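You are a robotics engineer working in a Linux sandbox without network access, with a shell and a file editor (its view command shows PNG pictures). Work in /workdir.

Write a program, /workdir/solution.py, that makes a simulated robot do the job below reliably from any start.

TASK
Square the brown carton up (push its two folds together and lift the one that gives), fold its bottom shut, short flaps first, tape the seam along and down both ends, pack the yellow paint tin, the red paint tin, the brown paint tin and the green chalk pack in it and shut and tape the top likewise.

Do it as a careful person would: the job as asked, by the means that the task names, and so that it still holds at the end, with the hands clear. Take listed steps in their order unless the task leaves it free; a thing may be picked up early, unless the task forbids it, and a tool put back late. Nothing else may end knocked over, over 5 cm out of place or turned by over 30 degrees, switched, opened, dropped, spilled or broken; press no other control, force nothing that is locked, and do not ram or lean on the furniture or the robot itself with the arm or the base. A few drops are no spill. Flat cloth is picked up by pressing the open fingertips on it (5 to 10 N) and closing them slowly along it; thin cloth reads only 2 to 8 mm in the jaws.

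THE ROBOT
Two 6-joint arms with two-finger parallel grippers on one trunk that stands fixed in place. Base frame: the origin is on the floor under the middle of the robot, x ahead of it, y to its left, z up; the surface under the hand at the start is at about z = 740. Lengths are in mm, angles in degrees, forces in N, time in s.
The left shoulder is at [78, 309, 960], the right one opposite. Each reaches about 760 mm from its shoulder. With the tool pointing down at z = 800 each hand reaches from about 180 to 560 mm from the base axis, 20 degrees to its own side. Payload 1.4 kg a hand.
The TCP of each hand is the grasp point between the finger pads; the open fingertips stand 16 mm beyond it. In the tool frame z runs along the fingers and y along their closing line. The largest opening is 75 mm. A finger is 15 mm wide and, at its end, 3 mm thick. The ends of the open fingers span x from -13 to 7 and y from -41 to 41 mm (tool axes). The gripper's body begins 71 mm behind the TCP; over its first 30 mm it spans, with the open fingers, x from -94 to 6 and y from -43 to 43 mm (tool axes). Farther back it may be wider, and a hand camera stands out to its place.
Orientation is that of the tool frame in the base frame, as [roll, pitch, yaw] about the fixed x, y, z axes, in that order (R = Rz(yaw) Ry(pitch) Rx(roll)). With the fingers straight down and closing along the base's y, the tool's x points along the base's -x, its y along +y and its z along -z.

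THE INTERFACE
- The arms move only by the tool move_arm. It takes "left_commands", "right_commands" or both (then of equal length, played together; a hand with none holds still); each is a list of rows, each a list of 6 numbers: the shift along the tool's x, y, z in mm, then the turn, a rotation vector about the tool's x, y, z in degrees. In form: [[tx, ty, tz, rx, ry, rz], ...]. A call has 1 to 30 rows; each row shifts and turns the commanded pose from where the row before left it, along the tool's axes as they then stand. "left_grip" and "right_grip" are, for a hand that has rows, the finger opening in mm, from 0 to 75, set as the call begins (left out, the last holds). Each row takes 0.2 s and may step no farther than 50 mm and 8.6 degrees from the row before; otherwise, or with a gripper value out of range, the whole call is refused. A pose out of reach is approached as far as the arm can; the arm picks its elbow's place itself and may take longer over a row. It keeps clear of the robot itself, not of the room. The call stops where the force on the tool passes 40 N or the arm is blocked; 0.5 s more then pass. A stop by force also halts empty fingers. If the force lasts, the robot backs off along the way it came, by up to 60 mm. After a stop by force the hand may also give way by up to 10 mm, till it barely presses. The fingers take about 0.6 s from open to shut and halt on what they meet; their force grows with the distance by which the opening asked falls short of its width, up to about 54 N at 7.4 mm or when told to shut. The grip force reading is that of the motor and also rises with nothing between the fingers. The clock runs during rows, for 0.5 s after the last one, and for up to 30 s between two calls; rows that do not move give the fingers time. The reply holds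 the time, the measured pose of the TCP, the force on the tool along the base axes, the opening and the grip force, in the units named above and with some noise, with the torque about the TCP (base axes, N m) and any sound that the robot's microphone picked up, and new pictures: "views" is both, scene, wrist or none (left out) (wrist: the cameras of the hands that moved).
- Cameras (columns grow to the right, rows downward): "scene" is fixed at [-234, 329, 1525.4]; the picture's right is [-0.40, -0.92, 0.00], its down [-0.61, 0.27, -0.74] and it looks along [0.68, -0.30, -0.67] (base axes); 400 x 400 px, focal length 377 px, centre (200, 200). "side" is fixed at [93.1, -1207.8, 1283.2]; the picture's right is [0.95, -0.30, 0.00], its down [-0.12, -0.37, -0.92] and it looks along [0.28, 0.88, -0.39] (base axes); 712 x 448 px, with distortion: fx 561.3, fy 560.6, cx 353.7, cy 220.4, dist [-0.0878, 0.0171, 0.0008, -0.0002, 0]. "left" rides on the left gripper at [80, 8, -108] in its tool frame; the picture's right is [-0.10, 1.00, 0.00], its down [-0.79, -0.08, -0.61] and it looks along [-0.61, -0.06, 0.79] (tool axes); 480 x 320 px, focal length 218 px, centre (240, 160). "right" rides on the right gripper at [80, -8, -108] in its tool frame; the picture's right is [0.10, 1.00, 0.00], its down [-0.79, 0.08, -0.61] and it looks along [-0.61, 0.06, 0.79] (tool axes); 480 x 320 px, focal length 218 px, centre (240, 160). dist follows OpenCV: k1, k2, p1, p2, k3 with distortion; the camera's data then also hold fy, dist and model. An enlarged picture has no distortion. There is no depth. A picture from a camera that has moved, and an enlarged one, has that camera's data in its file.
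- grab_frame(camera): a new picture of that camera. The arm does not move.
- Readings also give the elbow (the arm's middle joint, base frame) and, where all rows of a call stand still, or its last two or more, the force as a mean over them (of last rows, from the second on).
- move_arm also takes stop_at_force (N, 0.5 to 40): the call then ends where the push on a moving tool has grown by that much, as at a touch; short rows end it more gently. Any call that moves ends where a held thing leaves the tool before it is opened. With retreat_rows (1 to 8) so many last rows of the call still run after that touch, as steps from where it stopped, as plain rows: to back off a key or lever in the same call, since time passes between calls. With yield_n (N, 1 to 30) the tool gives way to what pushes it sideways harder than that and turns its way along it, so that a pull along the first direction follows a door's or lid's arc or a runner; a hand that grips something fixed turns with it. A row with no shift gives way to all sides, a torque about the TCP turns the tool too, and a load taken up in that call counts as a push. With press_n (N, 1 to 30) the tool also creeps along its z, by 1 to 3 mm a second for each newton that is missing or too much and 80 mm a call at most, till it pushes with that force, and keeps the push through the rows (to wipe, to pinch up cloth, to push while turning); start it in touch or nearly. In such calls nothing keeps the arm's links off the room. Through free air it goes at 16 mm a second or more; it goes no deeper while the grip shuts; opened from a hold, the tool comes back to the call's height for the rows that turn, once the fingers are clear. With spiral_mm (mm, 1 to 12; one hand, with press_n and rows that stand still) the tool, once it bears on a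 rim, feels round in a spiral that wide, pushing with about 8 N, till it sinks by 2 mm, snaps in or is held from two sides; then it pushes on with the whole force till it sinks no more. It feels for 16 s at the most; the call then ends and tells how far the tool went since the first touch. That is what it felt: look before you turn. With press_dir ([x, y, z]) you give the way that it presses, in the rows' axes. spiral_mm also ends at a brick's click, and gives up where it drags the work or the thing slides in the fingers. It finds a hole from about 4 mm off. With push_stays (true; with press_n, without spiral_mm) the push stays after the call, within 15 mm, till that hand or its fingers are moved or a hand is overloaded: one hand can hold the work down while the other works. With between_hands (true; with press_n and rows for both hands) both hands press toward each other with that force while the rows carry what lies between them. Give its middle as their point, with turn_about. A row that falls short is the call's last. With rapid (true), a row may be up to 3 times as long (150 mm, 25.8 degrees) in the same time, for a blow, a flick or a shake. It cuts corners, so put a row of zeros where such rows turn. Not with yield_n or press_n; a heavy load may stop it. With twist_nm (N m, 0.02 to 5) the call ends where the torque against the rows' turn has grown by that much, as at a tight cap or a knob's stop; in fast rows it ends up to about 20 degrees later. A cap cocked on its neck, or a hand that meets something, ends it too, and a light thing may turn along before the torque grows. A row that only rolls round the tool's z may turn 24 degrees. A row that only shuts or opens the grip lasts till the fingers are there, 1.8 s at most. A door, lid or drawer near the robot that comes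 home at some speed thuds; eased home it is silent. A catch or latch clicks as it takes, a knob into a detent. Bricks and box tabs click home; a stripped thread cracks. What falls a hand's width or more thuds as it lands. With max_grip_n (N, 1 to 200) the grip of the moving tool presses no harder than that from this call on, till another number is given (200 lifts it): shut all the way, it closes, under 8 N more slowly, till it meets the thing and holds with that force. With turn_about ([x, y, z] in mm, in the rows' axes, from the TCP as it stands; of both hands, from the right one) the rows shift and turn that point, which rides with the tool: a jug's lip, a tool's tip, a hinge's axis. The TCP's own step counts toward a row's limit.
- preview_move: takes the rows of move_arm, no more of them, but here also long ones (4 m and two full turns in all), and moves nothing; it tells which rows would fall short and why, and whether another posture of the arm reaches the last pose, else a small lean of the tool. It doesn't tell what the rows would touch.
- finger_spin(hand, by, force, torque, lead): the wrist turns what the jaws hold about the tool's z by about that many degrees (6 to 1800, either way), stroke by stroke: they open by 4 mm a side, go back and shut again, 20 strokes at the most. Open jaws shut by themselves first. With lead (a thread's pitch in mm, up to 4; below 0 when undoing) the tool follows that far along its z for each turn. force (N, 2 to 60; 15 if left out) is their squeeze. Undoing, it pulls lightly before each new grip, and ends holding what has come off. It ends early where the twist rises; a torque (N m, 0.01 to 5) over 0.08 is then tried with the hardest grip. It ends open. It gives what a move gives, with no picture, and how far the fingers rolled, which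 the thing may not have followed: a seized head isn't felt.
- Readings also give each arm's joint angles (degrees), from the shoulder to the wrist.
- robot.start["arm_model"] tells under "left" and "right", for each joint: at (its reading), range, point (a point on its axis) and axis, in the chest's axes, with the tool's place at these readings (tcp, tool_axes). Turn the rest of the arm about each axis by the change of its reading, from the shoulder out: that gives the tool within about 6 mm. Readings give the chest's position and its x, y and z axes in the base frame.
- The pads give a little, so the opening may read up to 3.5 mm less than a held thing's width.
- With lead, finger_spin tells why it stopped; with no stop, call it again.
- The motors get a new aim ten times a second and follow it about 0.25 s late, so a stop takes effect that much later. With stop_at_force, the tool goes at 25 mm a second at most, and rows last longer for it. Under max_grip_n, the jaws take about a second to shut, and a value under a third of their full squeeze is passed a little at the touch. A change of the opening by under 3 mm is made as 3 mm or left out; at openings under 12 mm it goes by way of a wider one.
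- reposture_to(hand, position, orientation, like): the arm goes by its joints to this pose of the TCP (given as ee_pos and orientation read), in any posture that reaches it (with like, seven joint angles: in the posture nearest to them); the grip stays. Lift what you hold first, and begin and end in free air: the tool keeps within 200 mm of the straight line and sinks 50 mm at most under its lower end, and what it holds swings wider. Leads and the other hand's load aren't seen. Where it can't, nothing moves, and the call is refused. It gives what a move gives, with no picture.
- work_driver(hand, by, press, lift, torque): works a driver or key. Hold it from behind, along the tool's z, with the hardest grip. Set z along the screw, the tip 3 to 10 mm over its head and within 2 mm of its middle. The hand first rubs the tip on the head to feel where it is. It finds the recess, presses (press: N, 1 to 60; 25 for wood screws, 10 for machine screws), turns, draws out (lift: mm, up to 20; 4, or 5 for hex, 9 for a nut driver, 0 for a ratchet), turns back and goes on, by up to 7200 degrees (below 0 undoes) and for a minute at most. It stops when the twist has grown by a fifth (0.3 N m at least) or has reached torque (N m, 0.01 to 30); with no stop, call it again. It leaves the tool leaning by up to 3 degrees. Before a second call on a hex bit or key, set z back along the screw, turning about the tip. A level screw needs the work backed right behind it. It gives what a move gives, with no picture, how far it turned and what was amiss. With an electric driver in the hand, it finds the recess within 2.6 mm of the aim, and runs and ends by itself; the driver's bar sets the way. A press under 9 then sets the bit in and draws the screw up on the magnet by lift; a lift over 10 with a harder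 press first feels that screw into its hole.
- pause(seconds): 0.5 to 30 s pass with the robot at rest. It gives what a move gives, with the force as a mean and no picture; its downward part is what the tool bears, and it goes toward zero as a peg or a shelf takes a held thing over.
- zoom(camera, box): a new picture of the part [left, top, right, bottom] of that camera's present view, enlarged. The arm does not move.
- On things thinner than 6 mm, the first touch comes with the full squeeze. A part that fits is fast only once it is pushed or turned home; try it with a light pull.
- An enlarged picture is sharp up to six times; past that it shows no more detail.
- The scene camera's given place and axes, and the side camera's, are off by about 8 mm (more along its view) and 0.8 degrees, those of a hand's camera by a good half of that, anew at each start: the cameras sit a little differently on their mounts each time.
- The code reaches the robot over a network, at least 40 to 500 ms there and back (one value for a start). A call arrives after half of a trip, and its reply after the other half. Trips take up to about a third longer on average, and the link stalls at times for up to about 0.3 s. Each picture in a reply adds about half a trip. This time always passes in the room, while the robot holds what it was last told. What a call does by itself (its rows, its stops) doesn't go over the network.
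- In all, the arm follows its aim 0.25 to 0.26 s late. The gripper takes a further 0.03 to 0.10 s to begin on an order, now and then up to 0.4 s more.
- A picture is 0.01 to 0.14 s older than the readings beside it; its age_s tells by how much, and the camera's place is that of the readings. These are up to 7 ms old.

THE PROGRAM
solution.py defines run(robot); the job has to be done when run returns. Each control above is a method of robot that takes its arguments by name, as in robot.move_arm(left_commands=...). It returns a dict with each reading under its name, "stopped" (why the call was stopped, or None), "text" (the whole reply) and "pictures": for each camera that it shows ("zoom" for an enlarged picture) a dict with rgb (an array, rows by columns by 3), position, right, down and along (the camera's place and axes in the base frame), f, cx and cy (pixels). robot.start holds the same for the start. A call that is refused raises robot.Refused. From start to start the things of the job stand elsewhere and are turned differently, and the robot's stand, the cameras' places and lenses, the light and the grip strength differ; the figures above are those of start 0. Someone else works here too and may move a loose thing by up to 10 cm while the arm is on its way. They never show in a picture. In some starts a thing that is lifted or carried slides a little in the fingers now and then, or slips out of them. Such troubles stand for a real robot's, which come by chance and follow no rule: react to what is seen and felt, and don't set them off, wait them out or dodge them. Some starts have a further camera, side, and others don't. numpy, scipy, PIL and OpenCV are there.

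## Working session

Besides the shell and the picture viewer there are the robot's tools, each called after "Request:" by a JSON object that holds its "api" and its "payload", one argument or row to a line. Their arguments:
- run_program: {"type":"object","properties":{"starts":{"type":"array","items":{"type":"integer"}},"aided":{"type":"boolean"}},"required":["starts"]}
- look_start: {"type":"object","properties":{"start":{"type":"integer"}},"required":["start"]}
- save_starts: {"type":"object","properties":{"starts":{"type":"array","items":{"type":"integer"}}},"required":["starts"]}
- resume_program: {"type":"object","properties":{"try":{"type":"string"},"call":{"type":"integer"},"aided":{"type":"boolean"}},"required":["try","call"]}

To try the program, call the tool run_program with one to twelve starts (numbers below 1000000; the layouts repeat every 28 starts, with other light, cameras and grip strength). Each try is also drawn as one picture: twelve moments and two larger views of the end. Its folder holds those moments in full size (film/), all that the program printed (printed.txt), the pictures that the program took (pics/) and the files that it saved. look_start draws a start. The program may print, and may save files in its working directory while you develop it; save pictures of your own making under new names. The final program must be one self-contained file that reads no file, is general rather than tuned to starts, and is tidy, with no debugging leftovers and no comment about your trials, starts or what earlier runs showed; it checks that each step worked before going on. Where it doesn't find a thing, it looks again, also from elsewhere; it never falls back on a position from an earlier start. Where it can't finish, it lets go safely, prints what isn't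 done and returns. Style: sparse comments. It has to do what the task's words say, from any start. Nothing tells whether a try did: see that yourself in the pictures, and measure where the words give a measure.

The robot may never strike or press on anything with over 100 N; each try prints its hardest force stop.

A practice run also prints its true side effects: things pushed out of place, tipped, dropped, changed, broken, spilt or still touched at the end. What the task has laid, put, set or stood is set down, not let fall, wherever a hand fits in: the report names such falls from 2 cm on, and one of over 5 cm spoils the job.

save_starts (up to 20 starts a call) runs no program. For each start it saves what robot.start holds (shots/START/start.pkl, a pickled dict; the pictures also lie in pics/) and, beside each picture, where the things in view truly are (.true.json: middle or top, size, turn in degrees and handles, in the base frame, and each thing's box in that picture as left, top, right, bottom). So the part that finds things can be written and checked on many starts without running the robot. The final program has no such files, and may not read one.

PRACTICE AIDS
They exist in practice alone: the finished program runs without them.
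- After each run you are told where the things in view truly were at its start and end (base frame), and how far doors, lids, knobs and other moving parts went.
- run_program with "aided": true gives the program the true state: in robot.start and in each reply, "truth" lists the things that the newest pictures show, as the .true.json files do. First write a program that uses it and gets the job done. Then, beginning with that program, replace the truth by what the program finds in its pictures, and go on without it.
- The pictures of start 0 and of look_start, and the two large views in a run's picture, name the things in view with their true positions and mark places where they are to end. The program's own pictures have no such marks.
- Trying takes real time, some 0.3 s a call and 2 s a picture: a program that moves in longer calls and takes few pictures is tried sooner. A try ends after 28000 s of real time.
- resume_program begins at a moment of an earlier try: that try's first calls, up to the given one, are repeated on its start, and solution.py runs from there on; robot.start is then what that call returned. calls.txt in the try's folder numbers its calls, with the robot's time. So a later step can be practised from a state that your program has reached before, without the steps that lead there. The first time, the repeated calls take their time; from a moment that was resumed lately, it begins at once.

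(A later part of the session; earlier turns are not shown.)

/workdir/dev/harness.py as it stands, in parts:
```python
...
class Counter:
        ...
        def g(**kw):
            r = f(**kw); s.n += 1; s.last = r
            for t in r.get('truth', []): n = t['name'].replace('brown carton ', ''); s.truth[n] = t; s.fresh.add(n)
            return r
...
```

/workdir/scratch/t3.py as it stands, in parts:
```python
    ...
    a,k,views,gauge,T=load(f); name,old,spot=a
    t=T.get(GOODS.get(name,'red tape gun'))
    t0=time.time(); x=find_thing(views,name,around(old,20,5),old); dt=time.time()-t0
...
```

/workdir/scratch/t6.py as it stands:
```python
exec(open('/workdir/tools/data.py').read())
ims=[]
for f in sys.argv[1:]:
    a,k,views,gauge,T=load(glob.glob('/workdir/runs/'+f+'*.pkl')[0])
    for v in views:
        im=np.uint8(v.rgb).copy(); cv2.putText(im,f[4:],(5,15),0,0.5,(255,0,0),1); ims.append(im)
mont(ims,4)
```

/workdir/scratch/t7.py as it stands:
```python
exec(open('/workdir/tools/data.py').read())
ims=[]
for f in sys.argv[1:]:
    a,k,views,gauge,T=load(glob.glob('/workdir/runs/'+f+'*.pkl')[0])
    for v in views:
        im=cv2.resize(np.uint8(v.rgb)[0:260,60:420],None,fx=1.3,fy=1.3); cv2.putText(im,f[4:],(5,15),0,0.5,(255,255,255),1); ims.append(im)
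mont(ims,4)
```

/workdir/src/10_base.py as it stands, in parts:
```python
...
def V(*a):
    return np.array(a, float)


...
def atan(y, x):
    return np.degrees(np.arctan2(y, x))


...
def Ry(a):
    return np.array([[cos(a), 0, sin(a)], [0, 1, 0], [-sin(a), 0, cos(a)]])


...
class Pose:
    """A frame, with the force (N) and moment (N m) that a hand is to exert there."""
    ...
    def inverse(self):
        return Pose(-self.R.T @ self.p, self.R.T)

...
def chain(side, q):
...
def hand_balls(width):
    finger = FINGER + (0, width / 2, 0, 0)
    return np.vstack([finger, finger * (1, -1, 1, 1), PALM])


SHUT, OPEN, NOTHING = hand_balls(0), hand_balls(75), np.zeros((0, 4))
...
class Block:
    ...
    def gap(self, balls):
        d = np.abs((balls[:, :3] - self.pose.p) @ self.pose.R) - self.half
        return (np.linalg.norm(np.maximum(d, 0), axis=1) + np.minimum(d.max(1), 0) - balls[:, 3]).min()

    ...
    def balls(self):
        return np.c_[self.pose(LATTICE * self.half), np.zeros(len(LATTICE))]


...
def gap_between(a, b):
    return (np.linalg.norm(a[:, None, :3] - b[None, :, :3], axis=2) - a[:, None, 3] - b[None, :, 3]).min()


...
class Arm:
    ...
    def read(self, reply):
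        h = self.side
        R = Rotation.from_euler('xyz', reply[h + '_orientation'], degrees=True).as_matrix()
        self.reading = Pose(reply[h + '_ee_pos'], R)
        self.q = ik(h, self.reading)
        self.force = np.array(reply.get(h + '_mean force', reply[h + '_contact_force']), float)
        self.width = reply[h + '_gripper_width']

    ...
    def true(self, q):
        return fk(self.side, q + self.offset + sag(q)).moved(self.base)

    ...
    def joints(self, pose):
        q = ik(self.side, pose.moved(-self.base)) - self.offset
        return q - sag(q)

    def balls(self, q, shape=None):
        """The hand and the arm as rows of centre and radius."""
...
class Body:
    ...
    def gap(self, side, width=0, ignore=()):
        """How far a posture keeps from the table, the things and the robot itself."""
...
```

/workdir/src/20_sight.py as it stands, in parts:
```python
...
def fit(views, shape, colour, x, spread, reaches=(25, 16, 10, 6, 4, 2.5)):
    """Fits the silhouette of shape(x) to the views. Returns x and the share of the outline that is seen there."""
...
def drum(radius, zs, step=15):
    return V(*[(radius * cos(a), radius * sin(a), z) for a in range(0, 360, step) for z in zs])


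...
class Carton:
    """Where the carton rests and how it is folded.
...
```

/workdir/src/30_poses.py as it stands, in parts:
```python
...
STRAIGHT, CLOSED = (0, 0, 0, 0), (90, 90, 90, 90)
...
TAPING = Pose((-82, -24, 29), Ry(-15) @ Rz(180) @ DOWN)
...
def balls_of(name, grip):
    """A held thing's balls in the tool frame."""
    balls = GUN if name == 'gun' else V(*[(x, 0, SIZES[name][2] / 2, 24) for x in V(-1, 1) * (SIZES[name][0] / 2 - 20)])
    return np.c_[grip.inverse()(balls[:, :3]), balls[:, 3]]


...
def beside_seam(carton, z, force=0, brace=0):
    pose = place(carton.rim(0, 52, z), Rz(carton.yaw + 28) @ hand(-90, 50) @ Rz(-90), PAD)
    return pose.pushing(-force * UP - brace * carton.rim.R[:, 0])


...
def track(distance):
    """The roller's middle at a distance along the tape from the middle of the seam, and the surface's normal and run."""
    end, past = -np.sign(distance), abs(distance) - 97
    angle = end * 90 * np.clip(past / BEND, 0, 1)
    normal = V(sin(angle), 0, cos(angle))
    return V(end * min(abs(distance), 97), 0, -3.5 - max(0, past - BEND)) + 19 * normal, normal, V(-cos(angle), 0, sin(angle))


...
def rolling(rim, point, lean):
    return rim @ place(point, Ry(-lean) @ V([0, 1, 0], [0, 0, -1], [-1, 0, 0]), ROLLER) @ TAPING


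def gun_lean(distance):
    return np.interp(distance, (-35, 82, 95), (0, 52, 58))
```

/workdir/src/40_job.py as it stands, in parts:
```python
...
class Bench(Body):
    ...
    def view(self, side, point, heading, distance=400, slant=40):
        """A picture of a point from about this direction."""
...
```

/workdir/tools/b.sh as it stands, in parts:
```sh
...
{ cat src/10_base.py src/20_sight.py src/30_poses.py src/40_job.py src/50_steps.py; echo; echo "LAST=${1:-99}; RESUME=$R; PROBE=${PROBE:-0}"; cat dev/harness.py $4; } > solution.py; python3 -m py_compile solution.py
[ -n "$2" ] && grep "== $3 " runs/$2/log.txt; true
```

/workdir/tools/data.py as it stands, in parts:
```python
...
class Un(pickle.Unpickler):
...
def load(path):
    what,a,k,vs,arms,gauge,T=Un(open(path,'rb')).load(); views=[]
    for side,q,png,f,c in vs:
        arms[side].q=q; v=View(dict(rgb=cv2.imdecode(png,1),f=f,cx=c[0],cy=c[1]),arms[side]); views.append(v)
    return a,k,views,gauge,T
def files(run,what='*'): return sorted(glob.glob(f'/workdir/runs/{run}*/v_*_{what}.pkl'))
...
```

```bash
cd /workdir; cat > scratch/t8.py <<'EOF'
exec(open('/workdir/tools/data.py').read())
import re
for f in files('108','inhand')+files('109','inhand'):
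    a,k,views,gauge,T=load(f)
    if a[0]!='before': continue
    n=int(f[-15:-11]); log=open(f[:f.rindex('/')]+'/log.txt').read().split('\n')
    rolls=[l for l in log if ' roll ' in l and n<int(l.split()[0])<n+70]
    rips=sum('rip' in l for l in rolls)
    t=T['red tape gun']; v=views[0]; hp=v.arm.true(v.q); g=hp@TAPING.inverse()
    c=gauge(V(*t['centre']))
    m=v.maps['red']>0.5; ys,xs=np.nonzero(m[:100]); 
    print(f[14:32],rips,'centre in gun frame',g.inverse()(c),t.get('yaw'),t.get('tilt'),'model yaw',round(atan(g.R[1,2],g.R[0,2])),'hub',round(xs.mean()),ys.max(), {k:v for k,v in t.items() if k not in('name','centre','yaw','tilt','size','foot_top_z')})
EOF
python3 scratch/t8.py
```

```text
108_start0/v_0561_ 16 centre in gun frame [-42.9 -12.3  25.6] 113.0 90 model yaw -124 hub 189 84 {'handles': [[546.0, -255.0, 1107.0]]}
108_start1/v_0610_ 15 centre in gun frame [-40.2  -9.9  22. ] -47.0 90 model yaw -111 hub 198 77 {'handles': [[641.0, -115.0, 1105.0]]}
108_start1/v_0723_ 16 centre in gun frame [-38.1 -10.5  28.9] -7.0 90 model yaw -113 hub 195 74 {'handles': [[639.0, -125.0, 1104.0]]}
108_start1/v_0841_ 15 centre in gun frame [-41.3  -9.7  27.3] -32.0 90 model yaw -112 hub 196 79 {'handles': [[641.0, -120.0, 1115.0]]}
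108_start1/v_1365_ 17 centre in gun frame [-40.3  -9.1  29.3] 121.0 90 model yaw -120 hub 195 80 {'handles': [[641.0, -112.0, 1035.0]]}
108_start2/v_0461_ 16 centre in gun frame [-38.8 -11.   25.6] 122.0 90 model yaw -117 hub 184 64 {'handles': [[639.0, -141.0, 1101.0]]}
108_start2/v_1006_ 18 centre in gun frame [-39.4  -9.   27.1] 137.0 90 model yaw -118 hub 184 65 {'handles': [[676.0, -84.0, 1031.0]]}
108_start4/v_0449_ 16 centre in gun frame [-40.  -10.7  21.9] 150.0 90 model yaw -118 hub 197 72 {'handles': [[621.0, -141.0, 1103.0]]}
108_start4/v_0560_ 14 centre in gun frame [-41.3 -12.8  24.8] 150.0 90 model yaw -118 hub 194 76 {'handles': [[625.0, -143.0, 1102.0]]}
108_start4/v_0673_ 15 centre in gun frame [-41.7 -12.7  20.8] 157.0 90 model yaw -117 hub 197 76 {'handles': [[627.0, -138.0, 1104.0]]}
108_start4/v_0787_ 15 centre in gun frame [-40.6 -12.6  24.1] 158.0 90 model yaw -120 hub 196 74 {'handles': [[621.0, -149.0, 1103.0]]}
108_start4/v_1319_ 18 centre in gun frame [-40.5 -10.4  23.6] 139.0 90 model yaw -125 hub 197 71 {'handles': [[626.0, -133.0, 1035.0]]}
108_start7/v_0604_ 17 centre in gun frame [-40.3 -12.3  28.1] 36.0 91 model yaw -124 hub 189 76 {'handles': [[581.0, -101.0, 1104.0]]}
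108_start7/v_0724_ 16 centre in gun frame [-40.3  -9.4  23.6] -10.0 90 model yaw -120 hub 191 77 {'handles': [[595.0, -90.0, 1105.0]]}
108_start7/v_0842_ 15 centre in gun frame [-38.2 -11.4  25.9] -23.0 90 model yaw -123 hub 190 72 {'handles': [[589.0, -95.0, 1102.0]]}
108_start7/v_0975_ 18 centre in gun frame [-41.8 -12.2  23.4] 56.0 90 model yaw -126 hub 191 80 {'handles': [[582.0, -102.0, 1103.0]]}
108_start8/v_0533_ 16 centre in gun frame [-42.3 -13.5  28.3] 95.0 91 model yaw -116 hub 191 71 {'handles': [[634.0, -140.0, 1103.0]]}
108_start8/v_1025_ 19 centre in gun frame [-40.9 -14.3  27.7] 65.0 92 model yaw -122 hub 191 69 {'handles': [[638.0, -96.0, 1038.0]]}
109_start0/v_0558_ 1 centre in gun frame [-41.3 -10.3  19.4] 59.0 94 model yaw -124 hub 192 76 {'handles': [[544.0, -255.0, 1104.0]]}
109_start0/v_0678_ 0 centre in gun frame [-42.4 -10.9  19.2] 60.0 98 model yaw -122 hub 194 75 {'handles': [[544.0, -263.0, 1104.0]]}
109_start0/v_0798_ 17 centre in gun frame [-40.9 -10.4  23.9] 108.0 90 model yaw -121 hub 191 76 {'handles': [[553.0, -258.0, 1105.0]]}
109_start0/v_2141_ 16 centre in gun frame [-40.4 -16.   24.6] -159.0 86 model yaw -105 hub 192 82 {'handles': [[611.0, 63.0, 985.0]]}
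109_start10/v_0454 18 centre in gun frame [-40.4  -9.2  29.6] 59.0 91 model yaw -116 hub 194 81 {'handles': [[633.0, -139.0, 1105.0]]}
109_start10/v_0974 18 centre in gun frame [-42.1 -10.1  26. ] 91.0 91 model yaw -120 hub 194 82 {'handles': [[671.0, -116.0, 1034.0]]}
109_start20/v_0479 17 centre in gun frame [-40.5 -12.5  23.8] 100.0 91 model yaw -112 hub 176 78 {'handles': [[640.0, -132.0, 1109.0]]}
109_start20/v_0977 18 centre in gun frame [-38.8 -11.   24.3] 80.0 92 model yaw -119 hub 178 71 {'handles': [[670.0, -91.0, 1033.0]]}
109_start5/v_0443_ 0 centre in gun frame [-41.5 -11.5  22.6] 73.0 95 model yaw -118 hub 196 62 {'handles': [[612.0, -151.0, 1104.0]]}
109_start5/v_0564_ 16 centre in gun frame [-42.8 -14.   23.3] 126.0 90 model yaw -116 hub 194 73 {'handles': [[620.0, -149.0, 1107.0]]}
109_start5/v_1102_ 17 centre in gun frame [-40.9 -12.6  26.7] 91.0 91 model yaw -120 hub 193 68 {'handles': [[654.0, -93.0, 1037.0]]}
109_start7/v_0448_ 16 centre in gun frame [-36.2 -10.5  28.1] 69.0 92 model yaw -115 hub 190 67 {'handles': [[584.0, -111.0, 1096.0]]}
109_start9/v_0451_ 16 centre in gun frame [-40.6 -11.5  26.9] 132.0 91 model yaw -117 hub 200 83 {'handles': [[633.0, -144.0, 1102.0]]}
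109_start9/v_0968_ 14 centre in gun frame [-39.7 -13.3  25. ] 125.0 91 model yaw -117 hub 201 83 {'handles': [[646.0, 10.0, 1034.0]]}
109_start9/v_1068_ 12 centre in gun frame [-39.4 -11.9  28.3] 119.0 90 model yaw -117 hub 199 83 {'handles': [[646.0, 8.0, 1035.0]]}
```

```bash
cd /workdir; python3 scratch/t7.py 109_start5/v_0434 109_start5/v_0443 109_start5/v_0555 109_start5/v_0564 109_start0/v_0549 109_start0/v_0558 109_start0/v_0670 109_start0/v_0678 109_start0/v_0789 109_start0/v_0798 109_start0/v_2132 109_start0/v_2141
```

```text
(no output)
```

View /workdir/scratch/a.png

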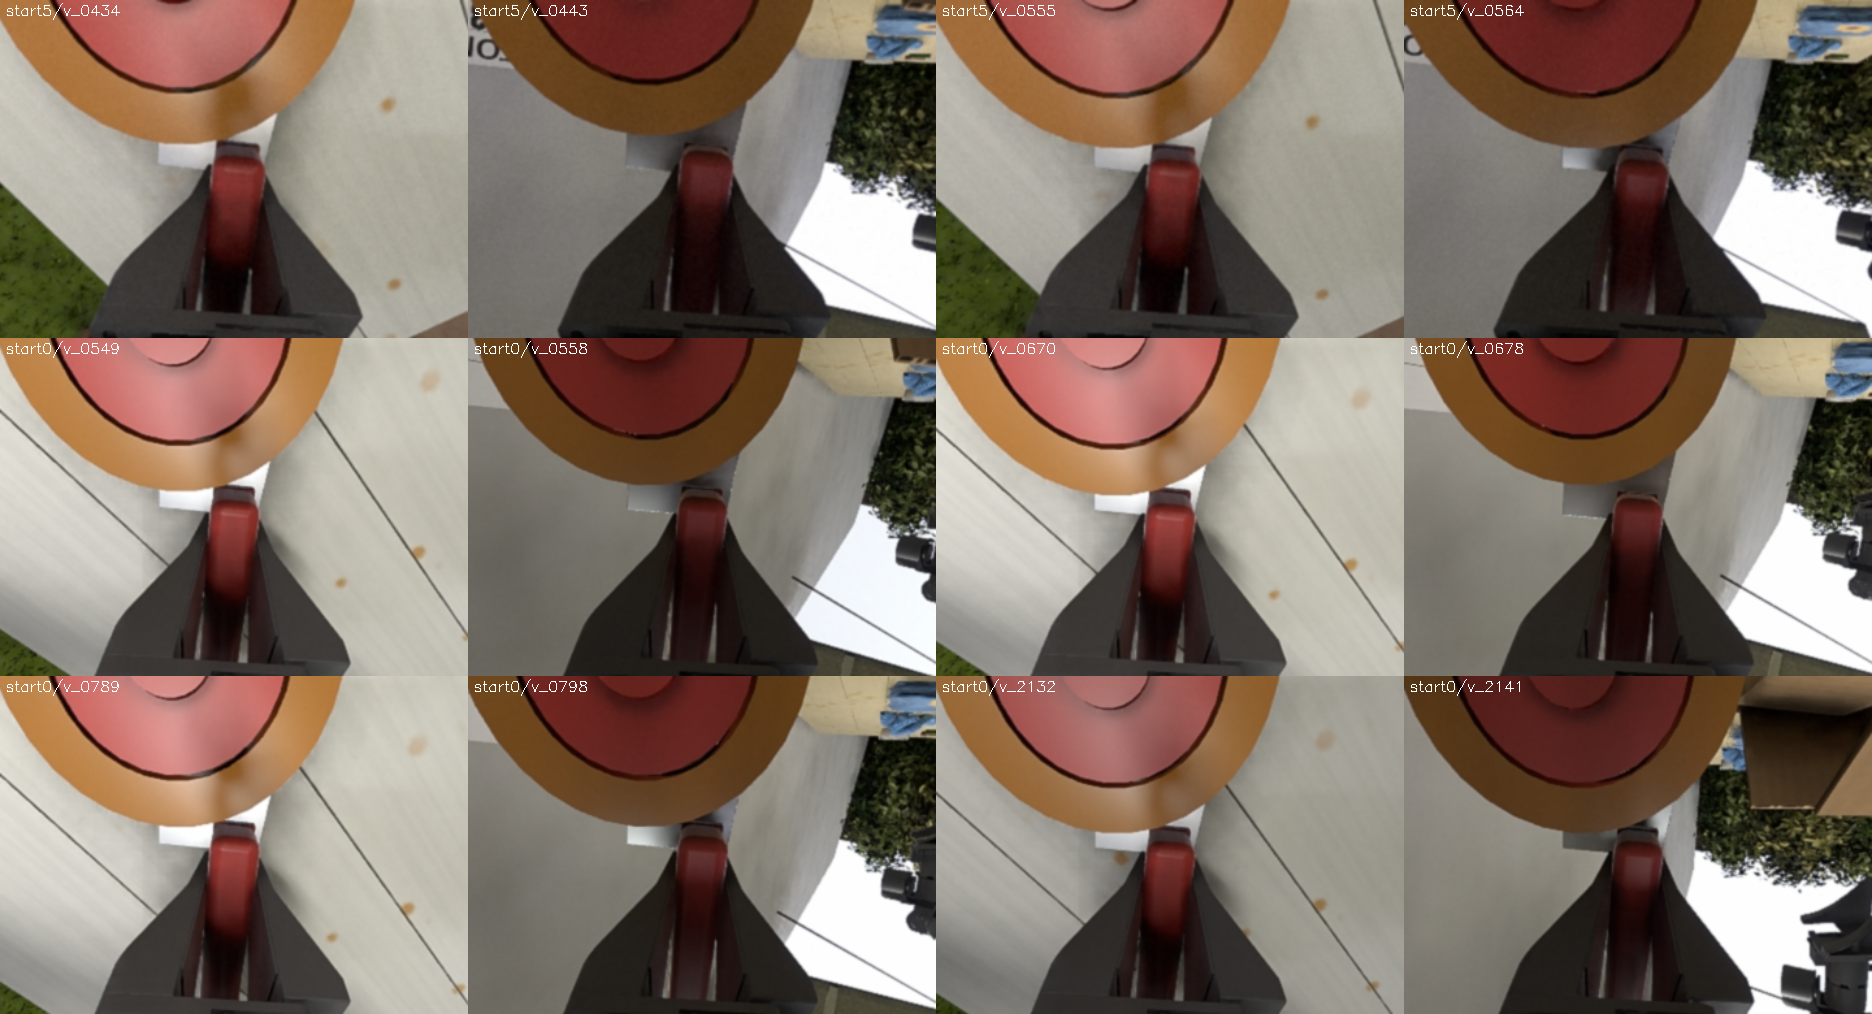

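```bash
cd /workdir; cat > scratch/t9.py <<'EOF'
exec(open('/workdir/tools/data.py').read())
HUB=drum(37,(54,55),10)
def grip_seen(view, grip, spread):
    def held(x): return grip @ Pose(x[:3], Ry(x[3]))
    hand=view.arm.true(view.q)
    x,seen=fit([view], lambda x:[(hand@held(x).inverse())(HUB)],'red',np.zeros(4),spread,(20,14,9,6,4,3))
    return held(x),x,seen
ref=None
for f in files('108','inhand')+files('109','inhand'):
    a,k,views,gauge,T=load(f)
    t=T['red tape gun']
    if not isinstance(a[0],str):
        if a[0]>0.9 : ref,x0,s0=grip_seen(views[0],TAPING,(6,3,6,0.001))
        continue
    g,x,s=grip_seen(views[0],ref,(0.001,1,0.001,10))
    g2,x2,s2=grip_seen(views[0],ref,(2,1,2,10))
    print(f[14:32],a[0][:3],'ref',x0[:3],round(s0,2),'| tilt',t['tilt']-90,x[[1,3]],round(s,2),x2,round(s2,2))
EOF
python3 scratch/t9.py | grep -v " aft " ; python3 scratch/t9.py | grep " aft " | cut -c1-18,40-
```

```text
108_start0/v_0561_ bef ref [ 2.8  3.2 -0.2] 0.95 | tilt 0 [0.2 0. ] 0.93 [0.2 0.2 0.2 0.3] 0.93
108_start1/v_0610_ bef ref [ 3.4  2.7 -5. ] 0.98 | tilt 0 [0.7 0.7] 0.98 [0.3 0.8 0.1 1.1] 0.92
108_start1/v_0723_ bef ref [ 0.1  2.8 -0.9] 0.9 | tilt 0 [ 0.9 -0.8] 0.94 [-0.3  0.8  0.1 -1. ] 0.9
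108_start1/v_0841_ bef ref [ 2.2  3.  -0.1] 0.96 | tilt 0 [0.4 0.1] 0.96 [0.2 0.5 0.2 0.5] 0.98
108_start1/v_1365_ bef ref [2.7 3.1 0.7] 0.98 | tilt 0 [0.4 0.2] 0.98 [0.2 0.5 0.2 0.5] 0.96
108_start2/v_0461_ bef ref [ 2.1  1.2 -2.4] 1.02 | tilt 0 [ 1.1 -1.4] 0.8 [-1.3  0.6  0.4 -3.2] 0.92
108_start2/v_1006_ bef ref [ 2.6  1.2 -3.3] 0.98 | tilt 0 [0.5 0.1] 0.92 [-1.3  0.5  0.1 -3.4] 0.92
108_start4/v_0449_ bef ref [ 1.8  2.6 -2.7] 0.98 | tilt 0 [0.4 0.2] 0.94 [0.4 0.6 0.2 0.8] 0.98
108_start4/v_0560_ bef ref [2.8 3.7 1.3] 0.98 | tilt 0 [ 0.2 -0.3] 0.92 [1.1 0.4 0.2 0.9] 0.91
108_start4/v_0673_ bef ref [ 3.7  2.7 -1.5] 0.96 | tilt 0 [ 0.5 -0.1] 0.94 [0.4 0.6 0.2 0.5] 0.96
108_start4/v_0787_ bef ref [2.1 3.1 0.5] 0.96 | tilt 0 [ 0.2 -0.2] 0.9 [0.2 0.3 0.2 0.2] 0.96
108_start4/v_1319_ bef ref [ 0.9  2.5 -1.4] 0.96 | tilt 0 [0.5 0.1] 1.0 [0.3 0.6 0.1 0.8] 0.96
108_start7/v_0604_ bef ref [0.7 3.2 0.3] 1.0 | tilt 1 [ 1.  -1.4] 0.87 [-1.1  0.7  0.3 -2.1] 1.0
108_start7/v_0724_ bef ref [ 3.4  3.4 -5.5] 0.98 | tilt 0 [ 0.7 -1.7] 0.96 [-0.8  0.4  0.1 -2.4] 0.96
108_start7/v_0842_ bef ref [-0.5  3.4 -2.5] 0.9 | tilt 0 [ 0.6 -1.3] 0.92 [-0.8  0.3  0.2 -2. ] 1.0
108_start7/v_0975_ bef ref [ 3.7  2.9 -3.3] 0.96 | tilt 0 [ 1.1 -1.6] 0.83 [ 1.2  1.  -0.2 -1. ] 1.0
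108_start8/v_0533_ bef ref [0.3 1.5 0.3] 0.94 | tilt 1 [ 0.5 -0.2] 0.96 [0.5 0.6 0.2 0.5] 0.94
108_start8/v_1025_ bef ref [-0.1  1.3 -2.2] 0.87 | tilt 2 [0.5 0.1] 0.74 [-1.   0.6  0.3 -2.3] 0.92
109_start0/v_0558_ bef ref [ 2.   2.6 -3.1] 0.98 | tilt 4 [0.8 4.4] 0.98 [-0.2  0.8  0.1  4.2] 0.96
109_start0/v_0678_ bef ref [ 2.6  2.8 -1.3] 1.0 | tilt 8 [0.6 8. ] 0.94 [-0.1  0.6 -0.2  7.8] 0.98
109_start0/v_0798_ bef ref [ 0.7  2.8 -2.5] 0.96 | tilt 0 [ 0.2 -0.2] 0.92 [0.3 0.3 0.2 0.3] 0.92
109_start0/v_2141_ bef ref [ 3.6  2.6 -2.8] 0.98 | tilt -4 [0.5 0.3] 0.93 [0.3 0.6 0.3 0.8] 0.91
109_start10/v_0454 bef ref [ 2.5  3.4 -2.3] 1.0 | tilt 1 [ 1.  -1.5] 0.95 [-1.   0.7  0.3 -2.1] 0.98
109_start10/v_0974 bef ref [ 3.4  3.3 -3.3] 0.96 | tilt 1 [ 1.  -1.4] 0.98 [-0.9  0.8  0.2 -2. ] 0.98
109_start20/v_0479 bef ref [1.8 1.7 0.1] 0.91 | tilt 1 [ 0.5 -0.2] 0.85 [0.8 0.7 0.4 1.1] 0.85
109_start20/v_0977 bef ref [-0.4  1.8  0. ] 0.94 | tilt 2 [0.4 2.2] 0.88 [0.3 0.6 0.1 2.6] 0.88
109_start5/v_0443_ bef ref [ 3.1  2.5 -2.1] 0.98 | tilt 5 [0.6 7.1] 1.0 [-0.5  0.4 -0.1  5.7] 1.0
109_start5/v_0564_ bef ref [ 4.4  2.5 -1.3] 0.86 | tilt 0 [ 0.5 -1.2] 0.92 [-0.4  0.4  0.3 -1.6] 0.92
109_start5/v_1102_ bef ref [ 3.1  2.7 -2.4] 1.0 | tilt 1 [0.1 0. ] 0.98 [0.1 0.1 0.  0.3] 1.0
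109_start7/v_0448_ bef ref [0.5 3.2 0.2] 1.0 | tilt 2 [1.3 9.9] 0.8 [-3.3  0.7  0.3  2.1] 0.83
109_start9/v_0451_ bef ref [ 1.1  1.6 -2. ] 0.98 | tilt 1 [0.7 0.1] 0.96 [0.3 0.7 0.3 0.6] 1.0
109_start9/v_0968_ bef ref [ 1.2  1.7 -2. ] 0.98 | tilt 1 [ 0.5 -0. ] 0.91 [0.1 0.5 0.3 0.4] 0.93
109_start9/v_1068_ bef ref [ 1.   2.2 -1.1] 0.96 | tilt 0 [ 0.2 -0.1] 0.96 [0.1 0.3 0.2 0.2] 0.95
108_start0/v_0627_0.2] 0.95 | tilt 2 [ 0.2 -0.3] 0.88 [ 2.3  0.2 -0.7  0.9] 0.96
108_start1/v_0907_0.1] 0.96 | tilt 0 [0.3 0.5] 0.94 [0.3 0.4 0.3 1.2] 0.98
108_start1/v_1432_] 0.98 | tilt 0 [-0.   0.1] 0.93 [0.6 0.1 0.3 0.9] 0.94
108_start2/v_0527_2.4] 1.02 | tilt 0 [ 1.3 -1.7] 0.86 [-1.4  0.8  0.4 -3.1] 0.92
108_start2/v_1072_3.3] 0.98 | tilt 0 [ 1.3 -1.9] 0.82 [-1.1  0.9  0.5 -3.1] 0.86
108_start4/v_0850_] 0.96 | tilt 0 [-0.1 -0.7] 0.71 [ 2.3 -0.1 -0.5  1.5] 1.0
108_start4/v_1384_1.4] 0.96 | tilt 0 [0.4 0.2] 0.84 [ 1.5  0.6 -0.2  2. ] 0.92
108_start7/v_0669_] 1.0 | tilt 1 [ 0.6 -2.1] 1.0 [ 0.7  0.7  0.1 -1.3] 1.0
108_start7/v_1041_3.3] 0.96 | tilt 0 [ 0.9 -1.6] 0.96 [ 1.   1.  -0.1 -0.6] 0.98
108_start8/v_0598_] 0.94 | tilt 1 [ 0.4 -0.2] 0.88 [1.1 0.6 0.1 1.2] 0.92
108_start8/v_1085_2.2] 0.87 | tilt 1 [ 0.8 -1.3] 0.88 [-0.9  0.6  0.4 -2. ] 0.9
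109_start0/v_0623_3.1] 0.98 | tilt 3 [0.6 4.4] 0.96 [-0.2  0.5  0.1  4.3] 0.98
109_start0/v_0743_1.3] 1.0 | tilt 7 [0.2 8.2] 0.94 [-0.1  0.2 -0.   7.9] 0.94
109_start0/v_0862_2.5] 0.96 | tilt 1 [ 0.2 -0.6] 0.81 [ 2.3  0.4 -0.4  1.5] 0.93
109_start0/v_2207_2.8] 0.98 | tilt 0 [0.5 0.2] 0.95 [ 2.   0.8 -0.2  1.6] 0.95
109_start10/v_05212.3] 1.0 | tilt 0 [ 0.9 -1.9] 0.89 [ 0.1  0.9  0.5 -1.4] 0.89
109_start10/v_10403.3] 0.96 | tilt 1 [ 1. -2.] 0.95 [ 1.2  1.  -0.2 -1. ] 0.96
109_start20/v_0545] 0.91 | tilt 0 [ 0.3 -0.5] 0.81 [ 2.   0.8 -0.2  1.7] 0.89
109_start20/v_10410. ] 0.94 | tilt 1 [0.5 2.2] 0.88 [0.2 0.6 0.2 2.6] 0.88
109_start5/v_0509_2.1] 0.98 | tilt 4 [ 1.1 16.8] 0.56 [-3.9  0.   0.4  7. ] 1.03
109_start5/v_0631_1.3] 0.86 | tilt 1 [ 0.6 -1.5] 0.94 [-0.1  0.6  0.4 -1.4] 0.94
109_start5/v_1167_2.4] 1.0 | tilt 0 [ 0.7 -2.1] 0.88 [-0.9  0.4  0.5 -2.7] 0.88
109_start7/v_0512_] 1.0 | tilt 2 [1.2 5.9] 0.65 [-3.2  0.6  0.6  1.5] 0.96
109_start9/v_0518_2. ] 0.98 | tilt 1 [ 1.  -0.4] 0.82 [ 2.1  1.1 -0.3  1.4] 0.93
```

```bash
cd /workdir; sed 's/^\([0-9]*\) roll /\1 /' runs/109_start9/log.txt | awk '$1>=1004 && $1<=1135' | grep -v "close\|inhand" | awk '$1<1086 || $1>1098' | cut -c1-170; awk '$1>=1009 && $1<=1026' runs/109_start9/trace.txt | cut -c1-150
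```

```text
1004 [10. 20.  7.] [-1.5  0.  -2.1  0.7] [-1.5 -2.4 -1.4] rip
1005 [25.  26.7  7. ] [ 1.6 -0.1 -0.9  0.6] [-1.5 -1.4 -1.3] rip
1006 [40.  33.3  7. ] [-0.5  0.2 -1.2  0.7] [-1.5 -0.9 -1.4] rip
1007 [55. 40.  7.] [ 0.3 -0.4 -1.4  0.6] [-1.5 -0.4 -1.2] rip
1008 [70.  46.7  7. ] [ 1.6  0.  -1.2  0.7] [-1.5  0.3 -1.6] 
1009 [82. 52.  7.] [-1.4 -0.1  0.1  0.8] [-1.5  0.9 -1.6] rip
1017 [90.  55.7  7. ] [-1.3  0.5 -1.4  0.7] [-1.5  0.9 -1.7] rip
1018 [95.  58.   1.5] [ 1.7 -1.7 -4.2  0.6] [-1.5  1.5 -1.2] 
1019 [105.   58.    1.5] [ 9.4 -2.8 -8.1  0.7] [-1.5  3.6 -1.2] 
1020 [115.   58.    1.5] [18.9 -2.4 -9.   1.5] [-1.5  7.7 -1.2] 
1021 [125.   58.    1.5] [29.1 -3.8 -7.4  3. ] [-1.5 12.2 -1.2] 
1022 [137.   58.    1.5] [42.4 -4.9  4.6  4. ] [-1.5 15.9 -1.2] 
1022 TROUBLE the roller has left the carton tape run_tape round_edge roll
1046 look [473 91 -27.1 r0 s93 U90,90,90,90 L90,90,90,90] 0.91 | true [470.6  90.5 792. ] y-27.5 t90 s87
1046 station taping_room [475  90 -28] 7.38 6.96
1085   heard rip, snap, rip
1085 [-171.8    0.     7. ] [  6.1 -23.5  -3.    0. ] [0. 0. 0.] rip, snap, rip
1099 [-35.   0.   7.] [-2.3  0.4 -0.8  1. ] [-29.   -2.5  -0.9] rip
1102 [-20.    6.7   7. ] [-0.3 -0.1  0.   0.8] [-29.   -2.   -0.5] 
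1103 [-5.  13.3  7. ] [-1.5 -0.3  0.3  0.8] [-29.   -2.   -0.6] rip
1104 [10. 20.  7.] [ 2.3  0.3 -0.5  0.6] [-29.   -2.2  -0.9] rip
1105 [25.  26.7  7. ] [-3.4 -0.1 -0.1  0.8] [-29.   -2.   -0.6] rip
1106 [40.  33.3  7. ] [-3.  -0.5 -3.6  0.6] [-29.   -1.9  -0.7] rip
1107 [55. 40.  7.] [ 3.8 -0.2 -3.6  0.3] [-29.   -0.1  -1.1] rip
1108 [70.  46.7  7. ] [-113.6  -19.5  -41.3    0.6] [-29.    1.7  -1.4] 
1108 TROUBLE the roller has left the carton tape run_tape roll
1131 look [482 85 -29.5 r0 s93 U90,90,90,90 L90,90,90,90] 0.92 | true [479.6  85.6 792. ] y-29.5 t90 s87
1131 station taping_room [475  90 -28] 7.38 2.60
1131 drag [481.8  85.2 -29.5] [475.  90. -28.] (-90 73.50) ((35 150) (35 180)) [34.6 37.5]
1009 r tip [296.1 197.2 994.5] err [-2.6 -1.3 -0.2] rot [ 0.2 -0.2  0.4] F [-0.7  0.4 -7. ] [ 0.3 -1.3  7.4] w 21.8
1010 l tip [490.8 135.3 881.4] err [-2.4 -2.3  1.9] rot [ 0.3 -0.3 -0.1] F [0. 0. 0.] [-2.4  0.7 -0.2] w 0.0
1011 l tip [494.9 140.  879.4] err [ 1.7  2.5 -0.1] rot [0.  0.1 0.4] F [0. 0. 0.] [-6.4 -1.6  0.9] w 0.0
1012 l tip [493.7 137.5 881.1] err [ 0.5 -0.1  1.6] rot [0. 0. 0.] F [0. 0. 0.] [ 5.8  1.  -0.1] w 0.0
1013 l tip [493.7 136.1 880. ] err [ 0.5 -1.4  0.5] rot [ 0.  -0.1 -0.2] F [0. 0. 0.] [9.9 2.3 0.9] w 0.0
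1014 l tip [493.  138.8 879. ] err [-0.2  1.3 -0.5] rot [0.  0.1 0. ] F [0. 0. 0.] [-3.  -0.7 -1.1] w 0.0
1015 l tip [493.9 136.4 878.9] err [ 0.7 -1.1 -0.6] rot [ 0.  -0.2 -0.1] F [0. 0. 0.] [ 2.5  1.1 -0.2] w 0.0
1016 l tip [489.  139.9 835.3] err [ -4.2   2.4 -13.2] rot [ 1.4  0.7 -0.3] F [  0.   0. -18.] [ 3.3  0.4 17.8] w 0.0
1017 r tip [280.2 204.2 986.5] err [-3.4 -2.  -0.2] rot [ 0.1 -0.4  0.2] F [-0.6  0.3 -7. ] [ 1.2 -2.5  3.8] w 21.8
1018 r tip [275.9 206.  987.4] err [ 1.2 -5.5  0.1] rot [ 0.6  0.5 -1. ] F [-0.5  0.3 -1.5] [ 0.5 -9.6 -3.2] w 21.8
1019 r tip [274.1 206.2 986.3] err [  6.6 -11.4   0.6] rot [ 0.9  0.3 -2.6] F [-0.   0.  -1.7] [ -1.6 -17.2  -0.5] w 21.8
1020 r tip [274.2 207.  986.7] err [ 11.1 -17.4   6.7] rot [ 1.8 -0.3 -4.4] F [ 0.3 -0.2 -2.1] [  0.1 -16.4  -3.3] w 21.8
1021 r tip [276.1 209.6 985.4] err [ 13.8 -20.3  13.9] rot [ 2.5 -0.8 -5.9] F [ 1.1 -0.5 -3.1] [ -3.1 -21.3   3.4] w 21.8
1022 r tip [280.6 215.6 985. ] err [ 16.8 -17.6  25.4] rot [ 4.5 -1.7 -6.2] F [ 1.3 -0.7 -4. ] [ -3.4 -12.3   3.5] w 21.8
1023 l tip [488.8 137.3 841.5] err [ 0.2 -2.1  6.1] rot [-1.8 -0.2  0.3] F [0. 0. 0.] [1.8 1.2 1.9] w 0.0
1024 l tip [489.1 133.7 846.1] err [ 0.4 -5.7 10.7] rot [-3.6 -0.   0.4] F [0. 0. 0.] [5.5 1.5 4.2] w 11.6
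1025 l tip [487.1 170.3 888. ] err [-1.6  0.8 -3.8] rot [-0.5  0.8  0.6] F [0. 0. 0.] [ 6.6  0.  -1.9] w 12.0
1026 l tip [ 300.7  397.7 1023.4] err [-2.1 -2.3 -0.8] rot [-0.1  0.3  0.3] F [0. 0. 0.] [3.1 0.9 3.1] w 74.8
```

```bash
cd /workdir; ls runs/109_start9/film; grep -nE "^ *(1017|1022|1046|1085|1108|1131)\b" runs/109_start9/calls.txt | cut -c1-150; sed 's/^\([0-9]*\) roll /\1 /' runs/109_start9/log.txt | awk '$1>=1022 && $1<=1098' | cut -c1-170;  awk '$1>=1027 && $1<=1040 || $1>=1069 && $1<=1087' runs/109_start9/trace.txt | cut -c1-150; python3 scratch/t6.py 109_start9/v_1046 109_start9/v_1131
```

```text
00_0s.png
01_61s.png
02_149s.png
03_232s.png
04_364s.png
05_707s.png
06_873s.png
07_1195s.png
08_1474s.png
09_1813s.png
10_2474s.png
11_2607s.png
1017:1017 1939.6 s move_arm
1022:1022 1946.0 s move_arm
1046:1046 1996.0 s move_arm
1085:1085 2056.7 s move_arm
1108:1108 2093.8 s move_arm
1131:1131 2139.0 s move_arm
1022 [137.   58.    1.5] [42.4 -4.9  4.6  4. ] [-1.5 15.9 -1.2] 
1022 TROUBLE the roller has left the carton tape run_tape round_edge roll
1039 close gun [ 372.1 -542.4   50.   741.3] [ 380.7 -537.7   48.7  743.7] 0.62 0.93 true [ 383.3 -539.6  769. ] 47.00 0
1046 look [473 91 -27.1 r0 s93 U90,90,90,90 L90,90,90,90] 0.91 | true [470.6  90.5 792. ] y-27.5 t90 s87
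1046 station taping_room [475  90 -28] 7.38 6.96
1048 close gun [ 380.7 -537.7   48.7  743.7] [ 381.  -538.2   48.6  743. ] 0.64 0.93 true [ 383.3 -539.6  769. ] 47.00 0
1050 close gun [ 381.  -538.2   48.6  743. ] [ 383.1 -534.7   49.1  741.7] 0.65 0.87 true [ 383.3 -539.6  769. ] 47.00 0
1059 inhand 0.97
1068 inhand before
1085   heard rip, snap, rip
1085 [-171.8    0.     7. ] [  6.1 -23.5  -3.    0. ] [0. 0. 0.] rip, snap, rip
1086   heard snap, rip
1086 [-161.8    0.     7. ] [ 0.7 -5.3  2.   0.8] [-23.5   1.5  -0. ] snap, rip
1087 [-151.8    0.     7. ] [ 0.6 -0.7  1.3  0.9] [-28.8   0.5  -0. ] 
1088 [-141.8    0.     7. ] [0.3 0.4 2.4 0.9] [-29.5  -0.2  -0. ] rip
1089 [-133.8    0.     7. ] [2.3 0.1 1.7 0.9] [-29.2  -1.4  -0. ] 
1090 [-130.     0.     1.5] [-2.9  1.4  0.1  1.1] [-29.   -2.2  -0. ] 
1091 [-120.     0.     1.5] [-3.2 -2.7 -1.4  0.9] [-29.   -2.3  -0. ] 
1092 [-110.     0.     1.5] [ 3.9 -3.  -0.7  0.6] [-29.   -1.6  -0. ] 
1093 [-100.     0.     1.5] [-11.   -3.6   1.1   0.9] [-29.   -1.3  -0. ] 
1094 [-88.    0.    1.5] [-2.9 -3.8 -1.9  0. ] [-29.   -1.8  -0. ] 
1095 [-88.   0.   7.] [ 0.5 -1.3  1.6 -0.2] [-29.   -0.9  -0. ] rip
1096 [-76.   0.   7.] [10.9  0.3  1.4 -0.1] [-29.   -1.6  -1.3] 
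1097 [-63.   0.   7.] [1.7 0.3 1.  0.7] [-29.   -2.4  -1. ] rip
1098 [-50.   0.   7.] [ 1.4 -0.1 -0.8  0.9] [-29.   -2.9  -0.7] rip
1028 r tip [ 336.3 -621.5  802.9] err [-4.1 -4.   0. ] rot [-0.5 -0.3 -0.1] F [0. 0. 0.] [-5.9 10.5 -3.3] w 21.8
1029 r tip [ 344.4 -618.4  777.1] err [ 4.  -0.9 12.3] rot [ 1.  -2.7 -0.5] F [0. 0. 0.] [-2.2  1.5  1. ] w 21.8
1030 r tip [ 346.9 -616.5  774.6] err [6.4 1.  9.7] rot [ 1.2 -2.7 -0.3] F [0. 0. 0.] [-1.9 -2.4  1.4] w 21.8
1031 r tip [ 351.6 -611.6  771.7] err [11.1  5.9  6.8] rot [ 1.8 -3.1 -0.2] F [0. 0. 0.] [-1.4  0.   2.1] w 21.8
1032 r tip [ 350.5 -612.1  771.6] err [10.   5.5  6.7] rot [ 1.9 -3.2 -0.4] F [0. 0. 0.] [0.5 2.  3. ] w 21.8
1033 r tip [ 349.8 -612.   770.2] err [9.4 5.5 5.3] rot [ 2.3 -3.4 -0.5] F [0. 0. 0.] [ 0.7 -1.8  2.3] w 21.8
1034 r tip [ 351.6 -610.6  769.5] err [11.1  6.9  4.7] rot [ 2.3 -3.5 -0.3] F [0. 0. 0.] [ 0.1 -2.7 -0.2] w 21.8
1035 r tip [ 352.5 -610.4  766.2] err [12.   7.1 11.3] rot [ 2.2 -4.1 -0.1] F [0. 0. 0.] [-1.2 -1.   2.9] w 21.8
1036 r tip [ 351.  -610.8  761.7] err [10.5  6.8  6.8] rot [ 2.3 -3.4 -0.6] F [0. 0. 0.] [ 0.7 -3.5  5.6] w 21.8
1037 r tip [ 337.2 -615.4  744.6] err [ -3.3   2.1 -10.3] rot [-0.3  1.4  0.3] F [0. 0. 0.] [-0.3 -1.2  4. ] w 74.8
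1038 r tip [ 329.  -629.3  817.2] err [ -3.1  -1.9 -16. ] rot [-0.4  1.6 -0.2] F [0. 0. 0.] [ 0.6  0.  -2. ] w 75.0
1040 r tip [ 303.4 -400.9 1021.8] err [ 0.6 -0.9 -2.5] rot [-0.2  0.2 -0. ] F [0. 0. 0.] [ 3.2 -2.8  1.8] w 75.0
1069 l tip [411.6 120.7 933.3] err [-0.3 -1.1  5.5] rot [-0.2 -0.7 -0.1] F [0. 0. 0.] [ 3.3 -0.9  2.7] w 74.8
1070 l tip [411.5 123.3 921.8] err [-0.4  1.5 -6.1] rot [0.2 0.9 0.1] F [0. 0. 0.] [-0.3 -0.4  2. ] w 74.8
1071 l tip [410.6 121.4 924.6] err [-1.3 -0.4 -3.2] rot [0.3 0.5 0.1] F [0. 0. 0.] [ 0.2  1.5 -1.9] w 74.8
1072 l tip [411.9 121.3 928.5] err [ 0.  -0.5  0.6] rot [-0.2 -0.  -0.1] F [0. 0. 0.] [-0.6 -0.3 -2.5] w 74.8
1073 l tip [410.9 120.8 928.3] err [-1.  -1.   0.4] rot [ 0.2  0.1 -0. ] F [0. 0. 0.] [-3.   1.9 -2.7] w 74.8
1074 l tip [413.8 122.2 929.4] err [1.9 0.5 1.6] rot [-0.2 -0.4  0.2] F [0. 0. 0.] [ 2.2 -1.3  2.3] w 74.8
1075 l tip [398.8 130.9 875.6] err [-13.1   9.2 -14.2] rot [1.7 3.5 0.5] F [ 0.  0. -3.] [-0.4 -0.8  2.5] w 74.8
1076 l tip [367.8 143.9 833.7] err [-44.1  22.2 -39.2] rot [ 5.2 10.5  0. ] F [ 0.  0. -9.] [-0.4 -0.1  1.1] w 60.0
1077 l tip [354.  150.6 811.7] err [-57.9  28.9 -48.1] rot [ 6.8 13.6  0.1] F [  0.   0. -11.] [-0.1  0.7  0.8] w 44.8
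1078 l tip [347.9 154.4 798.7] err [-64.   32.7 -52.2] rot [ 7.2 14.7  0.2] F [  0.   0. -12.] [-0.1 -0.8  2.5] w 44.8
1079 r tip [620.6  33.  969.4] err [-0.6  1.2 -9.4] rot [-0.2  0.5  0.5] F [0. 0. 0.] [ 8.6  1.8 -2.7] w 21.8
1080 r tip [621.4  32.2 973.4] err [ 0.2  0.4 -5.5] rot [-0.1  0.5 -0.1] F [0. 0. 0.] [-2.5 -1.7 -7.3] w 21.8
1081 r tip [621.2  32.6 983.2] err [-0.1  0.7  4.3] rot [ 0.3 -0.5 -0. ] F [0. 0. 0.] [ 8.1  2.7 -5. ] w 21.8
1082 r tip [622.4  29.  981.2] err [ 1.2 -2.8  2.4] rot [ 0.1 -0.3 -0.3] F [0. 0. 0.] [ 7.1  2.8 -4.5] w 21.8
1083 r tip [619.9  32.1 979.8] err [-1.3  0.3  0.9] rot [-0.1  0.2  0. ] F [0. 0. 0.] [-2.4 -0.8 -5.2] w 21.8
1084 r tip [621.8  29.7 981.7] err [ 0.5 -2.1  2.8] rot [-0.1 -0.2 -0.1] F [0. 0. 0.] [ 1.   0.2 -3.8] w 21.8
1085 r tip [600.9  44.3 969.7] err [-10.5   7.5  -9.2] rot [0.7 3.7 1.8] F [-6.2  3.2 -0. ] [ 5.  -2.8 -4.6] w 21.8
1086 r tip [590.4  50.8 987.3] err [-0.8  1.9 -1.6] rot [0.4 1.1 0.4] F [-6.2  3.2  0.8] [13.4 -0.6 -4.7] w 21.8
1087 r tip [586.7  49.7 998. ] err [ 0.7 -0.7 -0.8] rot [ 0.6  0.3 -0.1] F [-6.2  3.2  0.9] [12.5 -2.9 -5.1] w 21.8
```

View /workdir/scratch/a.png

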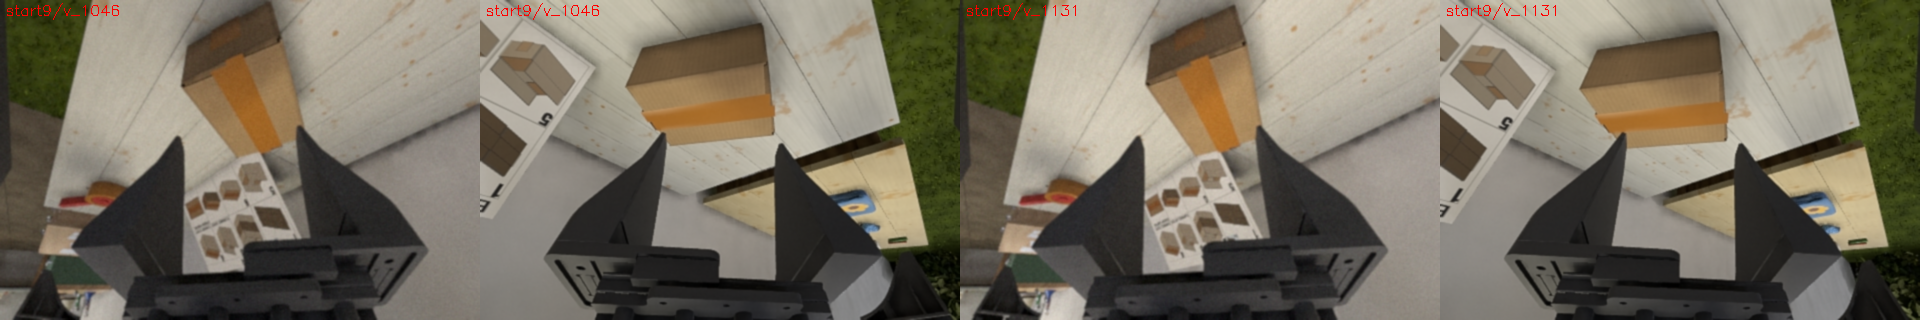

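```bash
cd /workdir; cat > scratch/t10.py <<'EOF'
exec(open('/workdir/tools/data.py').read())
st=Un(open('/workdir/runs/109_start9/state_13.pkl','rb')).load()[1]
A=st['arms']; gun=np.vstack([hand_balls(20), balls_of('gun', TAPING)])
for spot in ((473,91,-27.1),(503,3,-29),(442,115,-16),(505,1,-30)):
  c=Carton(*spot,0,90,CLOSED,CLOSED)
  ql=A['left'].joints(beside_seam(c,4)); bl=A['left'].balls(ql,SHUT); print(spot,'ql',ql, 'elbow',chain('left',ql)[1][2:5].ravel())
  for d in (82,95,105,125,171):
    qr=A['right'].joints(rolling(c.rim,track(d)[0],gun_lean(d))); br=A['right'].balls(qr,gun)
    G=np.linalg.norm(bl[:,None,:3]-br[None,:,:3],axis=2)-bl[:,None,3]-br[None,:,3]
    i,j=np.unravel_index(G.argmin(),G.shape)
    ua=np.linspace((60,300,930,42),(*bl[-4,:3],42),7); 
    print(' ',d,qr,round(G.min()),i-len(bl),j,len(gun),bl[i],br[j],'upper',round(gap_between(ua,br)),'stand',round(st['blocks']['stand'].gap(br)))
EOF
python3 scratch/t10.py
```

```text
(473, 91, -27.1) ql [ 3.3 50.9 71.  48.8 41.2  7. ] elbow [ 284.6  287.1 1126.4  523.8  273.4 1047.6  535.6  272.7  974.6]
  82 [ 73.7  21.1 115.  -36.1 112.1 -44.9] 33 -4 40 43 [ 291.8  288.8 1127.8   60. ] [ 222.8  218.9 1071.4   20. ] upper 13 stand 108
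  95 [ 78.2  25.3 114.9 -41.2 117.6 -50.5] 48 -9 30 43 [406.2 235.4 935.5  20. ] [360.3 150.2 960.   32. ] upper 1 stand 84
  105 [ 79.6  26.  114.3 -41.1 118.9 -50.3] 48 -9 30 43 [406.2 235.4 935.5  20. ] [351.6 154.7 958.3  32. ] upper -3 stand 78
  125 [ 81.1  28.7 114.3 -43.8 120.4 -50. ] 48 -9 30 43 [406.2 235.4 935.5  20. ] [341.6 159.9 942.8  32. ] upper -11 stand 60
  171 [ 81.1  35.9 116.2 -52.9 120.4 -50. ] 48 -9 31 43 [406.2 235.4 935.5  20. ] [342.4 159.5 924.6  32. ] upper 3 stand 19
(503, 3, -29) ql [13.1 61.1 51.8 48.6 42.4 19. ] elbow [ 304.7  243.  1087.4  547.2  186.5 1047.2  569.9  181.2  976.9]
  82 [ 65.1   9.4 130.9 -40.5 105.5 -46.1] 40 -4 40 43 [ 312.   244.8 1088.7   60. ] [ 257.3  139.4 1070.2   20. ] upper 54 stand 125
  95 [ 70.6  13.7 132.  -47.  111.9 -51.5] 47 -9 30 43 [441.  149.4 936.6  20. ] [392.5  65.9 959.   32. ] upper 46 stand 96
  105 [ 72.2  14.3 131.7 -47.2 113.5 -51.2] 47 -9 30 43 [441.  149.4 936.6  20. ] [383.9  70.7 957.3  32. ] upper 42 stand 91
  125 [ 74.1  17.4 132.3 -50.7 115.3 -50.9] 47 -9 30 43 [441.  149.4 936.6  20. ] [374.1  76.2 941.7  32. ] upper 37 stand 72
  171 [ 74.1  26.7 134.4 -62.1 115.3 -50.9] 48 -9 31 43 [441.  149.4 936.6  20. ] [374.9  75.6 923.5  32. ] upper 49 stand 35
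(442, 115, -16) ql [ -0.9  35.1 100.2  27.6  42.2  17.5] elbow [ 232.   302.7 1175.9  446.9  306.2 1043.8  468.6  306.5  973.1]
  82 [ 75.8  13.6 125.5 -39.5 103.2 -46.5] 46 -9 35 43 [348.8 243.7 934.4  20. ] [317.6 152.5 952.1  32. ] upper 51 stand 94
  95 [ 81.   17.4 126.9 -45.8 109.3 -51.9] 48 -9 30 43 [348.8 243.7 934.4  20. ] [320.2 151.4 959.5  32. ] upper 39 stand 71
  105 [ 82.5  17.9 126.7 -46.  110.8 -51.6] 48 -9 30 43 [348.8 243.7 934.4  20. ] [310.8 154.1 957.8  32. ] upper 37 stand 64
  125 [ 84.3  20.8 127.3 -49.4 112.6 -51.3] 48 -9 30 43 [348.8 243.7 934.4  20. ] [300.  157.3 942.2  32. ] upper 33 stand 45
  171 [ 84.3  29.4 129.3 -59.9 112.6 -51.3] 48 -9 31 43 [348.8 243.7 934.4  20. ] [300.9 157.  924.   32. ] upper 35 stand 14
(505, 1, -30) ql [13.3 63.6 47.  51.9 42.3 17.9] elbow [ 309.5  240.9 1077.5  553.2  183.1 1047.6  575.   178.   977.1]
  82 [ 65.   10.1 129.9 -40.3 106.4 -46. ] 35 -4 40 43 [ 316.8  242.7 1078.6   60. ] [ 261.7  141.6 1070.3   20. ] upper 51 stand 127
  95 [ 70.4  14.5 130.9 -46.7 112.8 -51.3] 43 -4 39 43 [ 316.8  242.7 1078.6   60. ] [ 246.1  150.9 1038.7   20. ] upper 41 stand 98
  105 [ 72.   15.1 130.6 -46.8 114.3 -51.1] 45 -4 39 43 [ 316.8  242.7 1078.6   60. ] [ 237.7  155.8 1037.1   20. ] upper 38 stand 92
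  125 [ 73.8  18.2 131.1 -50.3 116.1 -50.7] 47 -9 30 43 [445.5 148.5 936.7  20. ] [377.4  76.4 941.7  32. ] upper 32 stand 74
  171 [ 73.9  27.3 133.2 -61.4 116.1 -50.7] 48 -9 31 43 [445.5 148.5 936.7  20. ] [378.1  75.9 923.5  32. ] upper 42 stand 38
```

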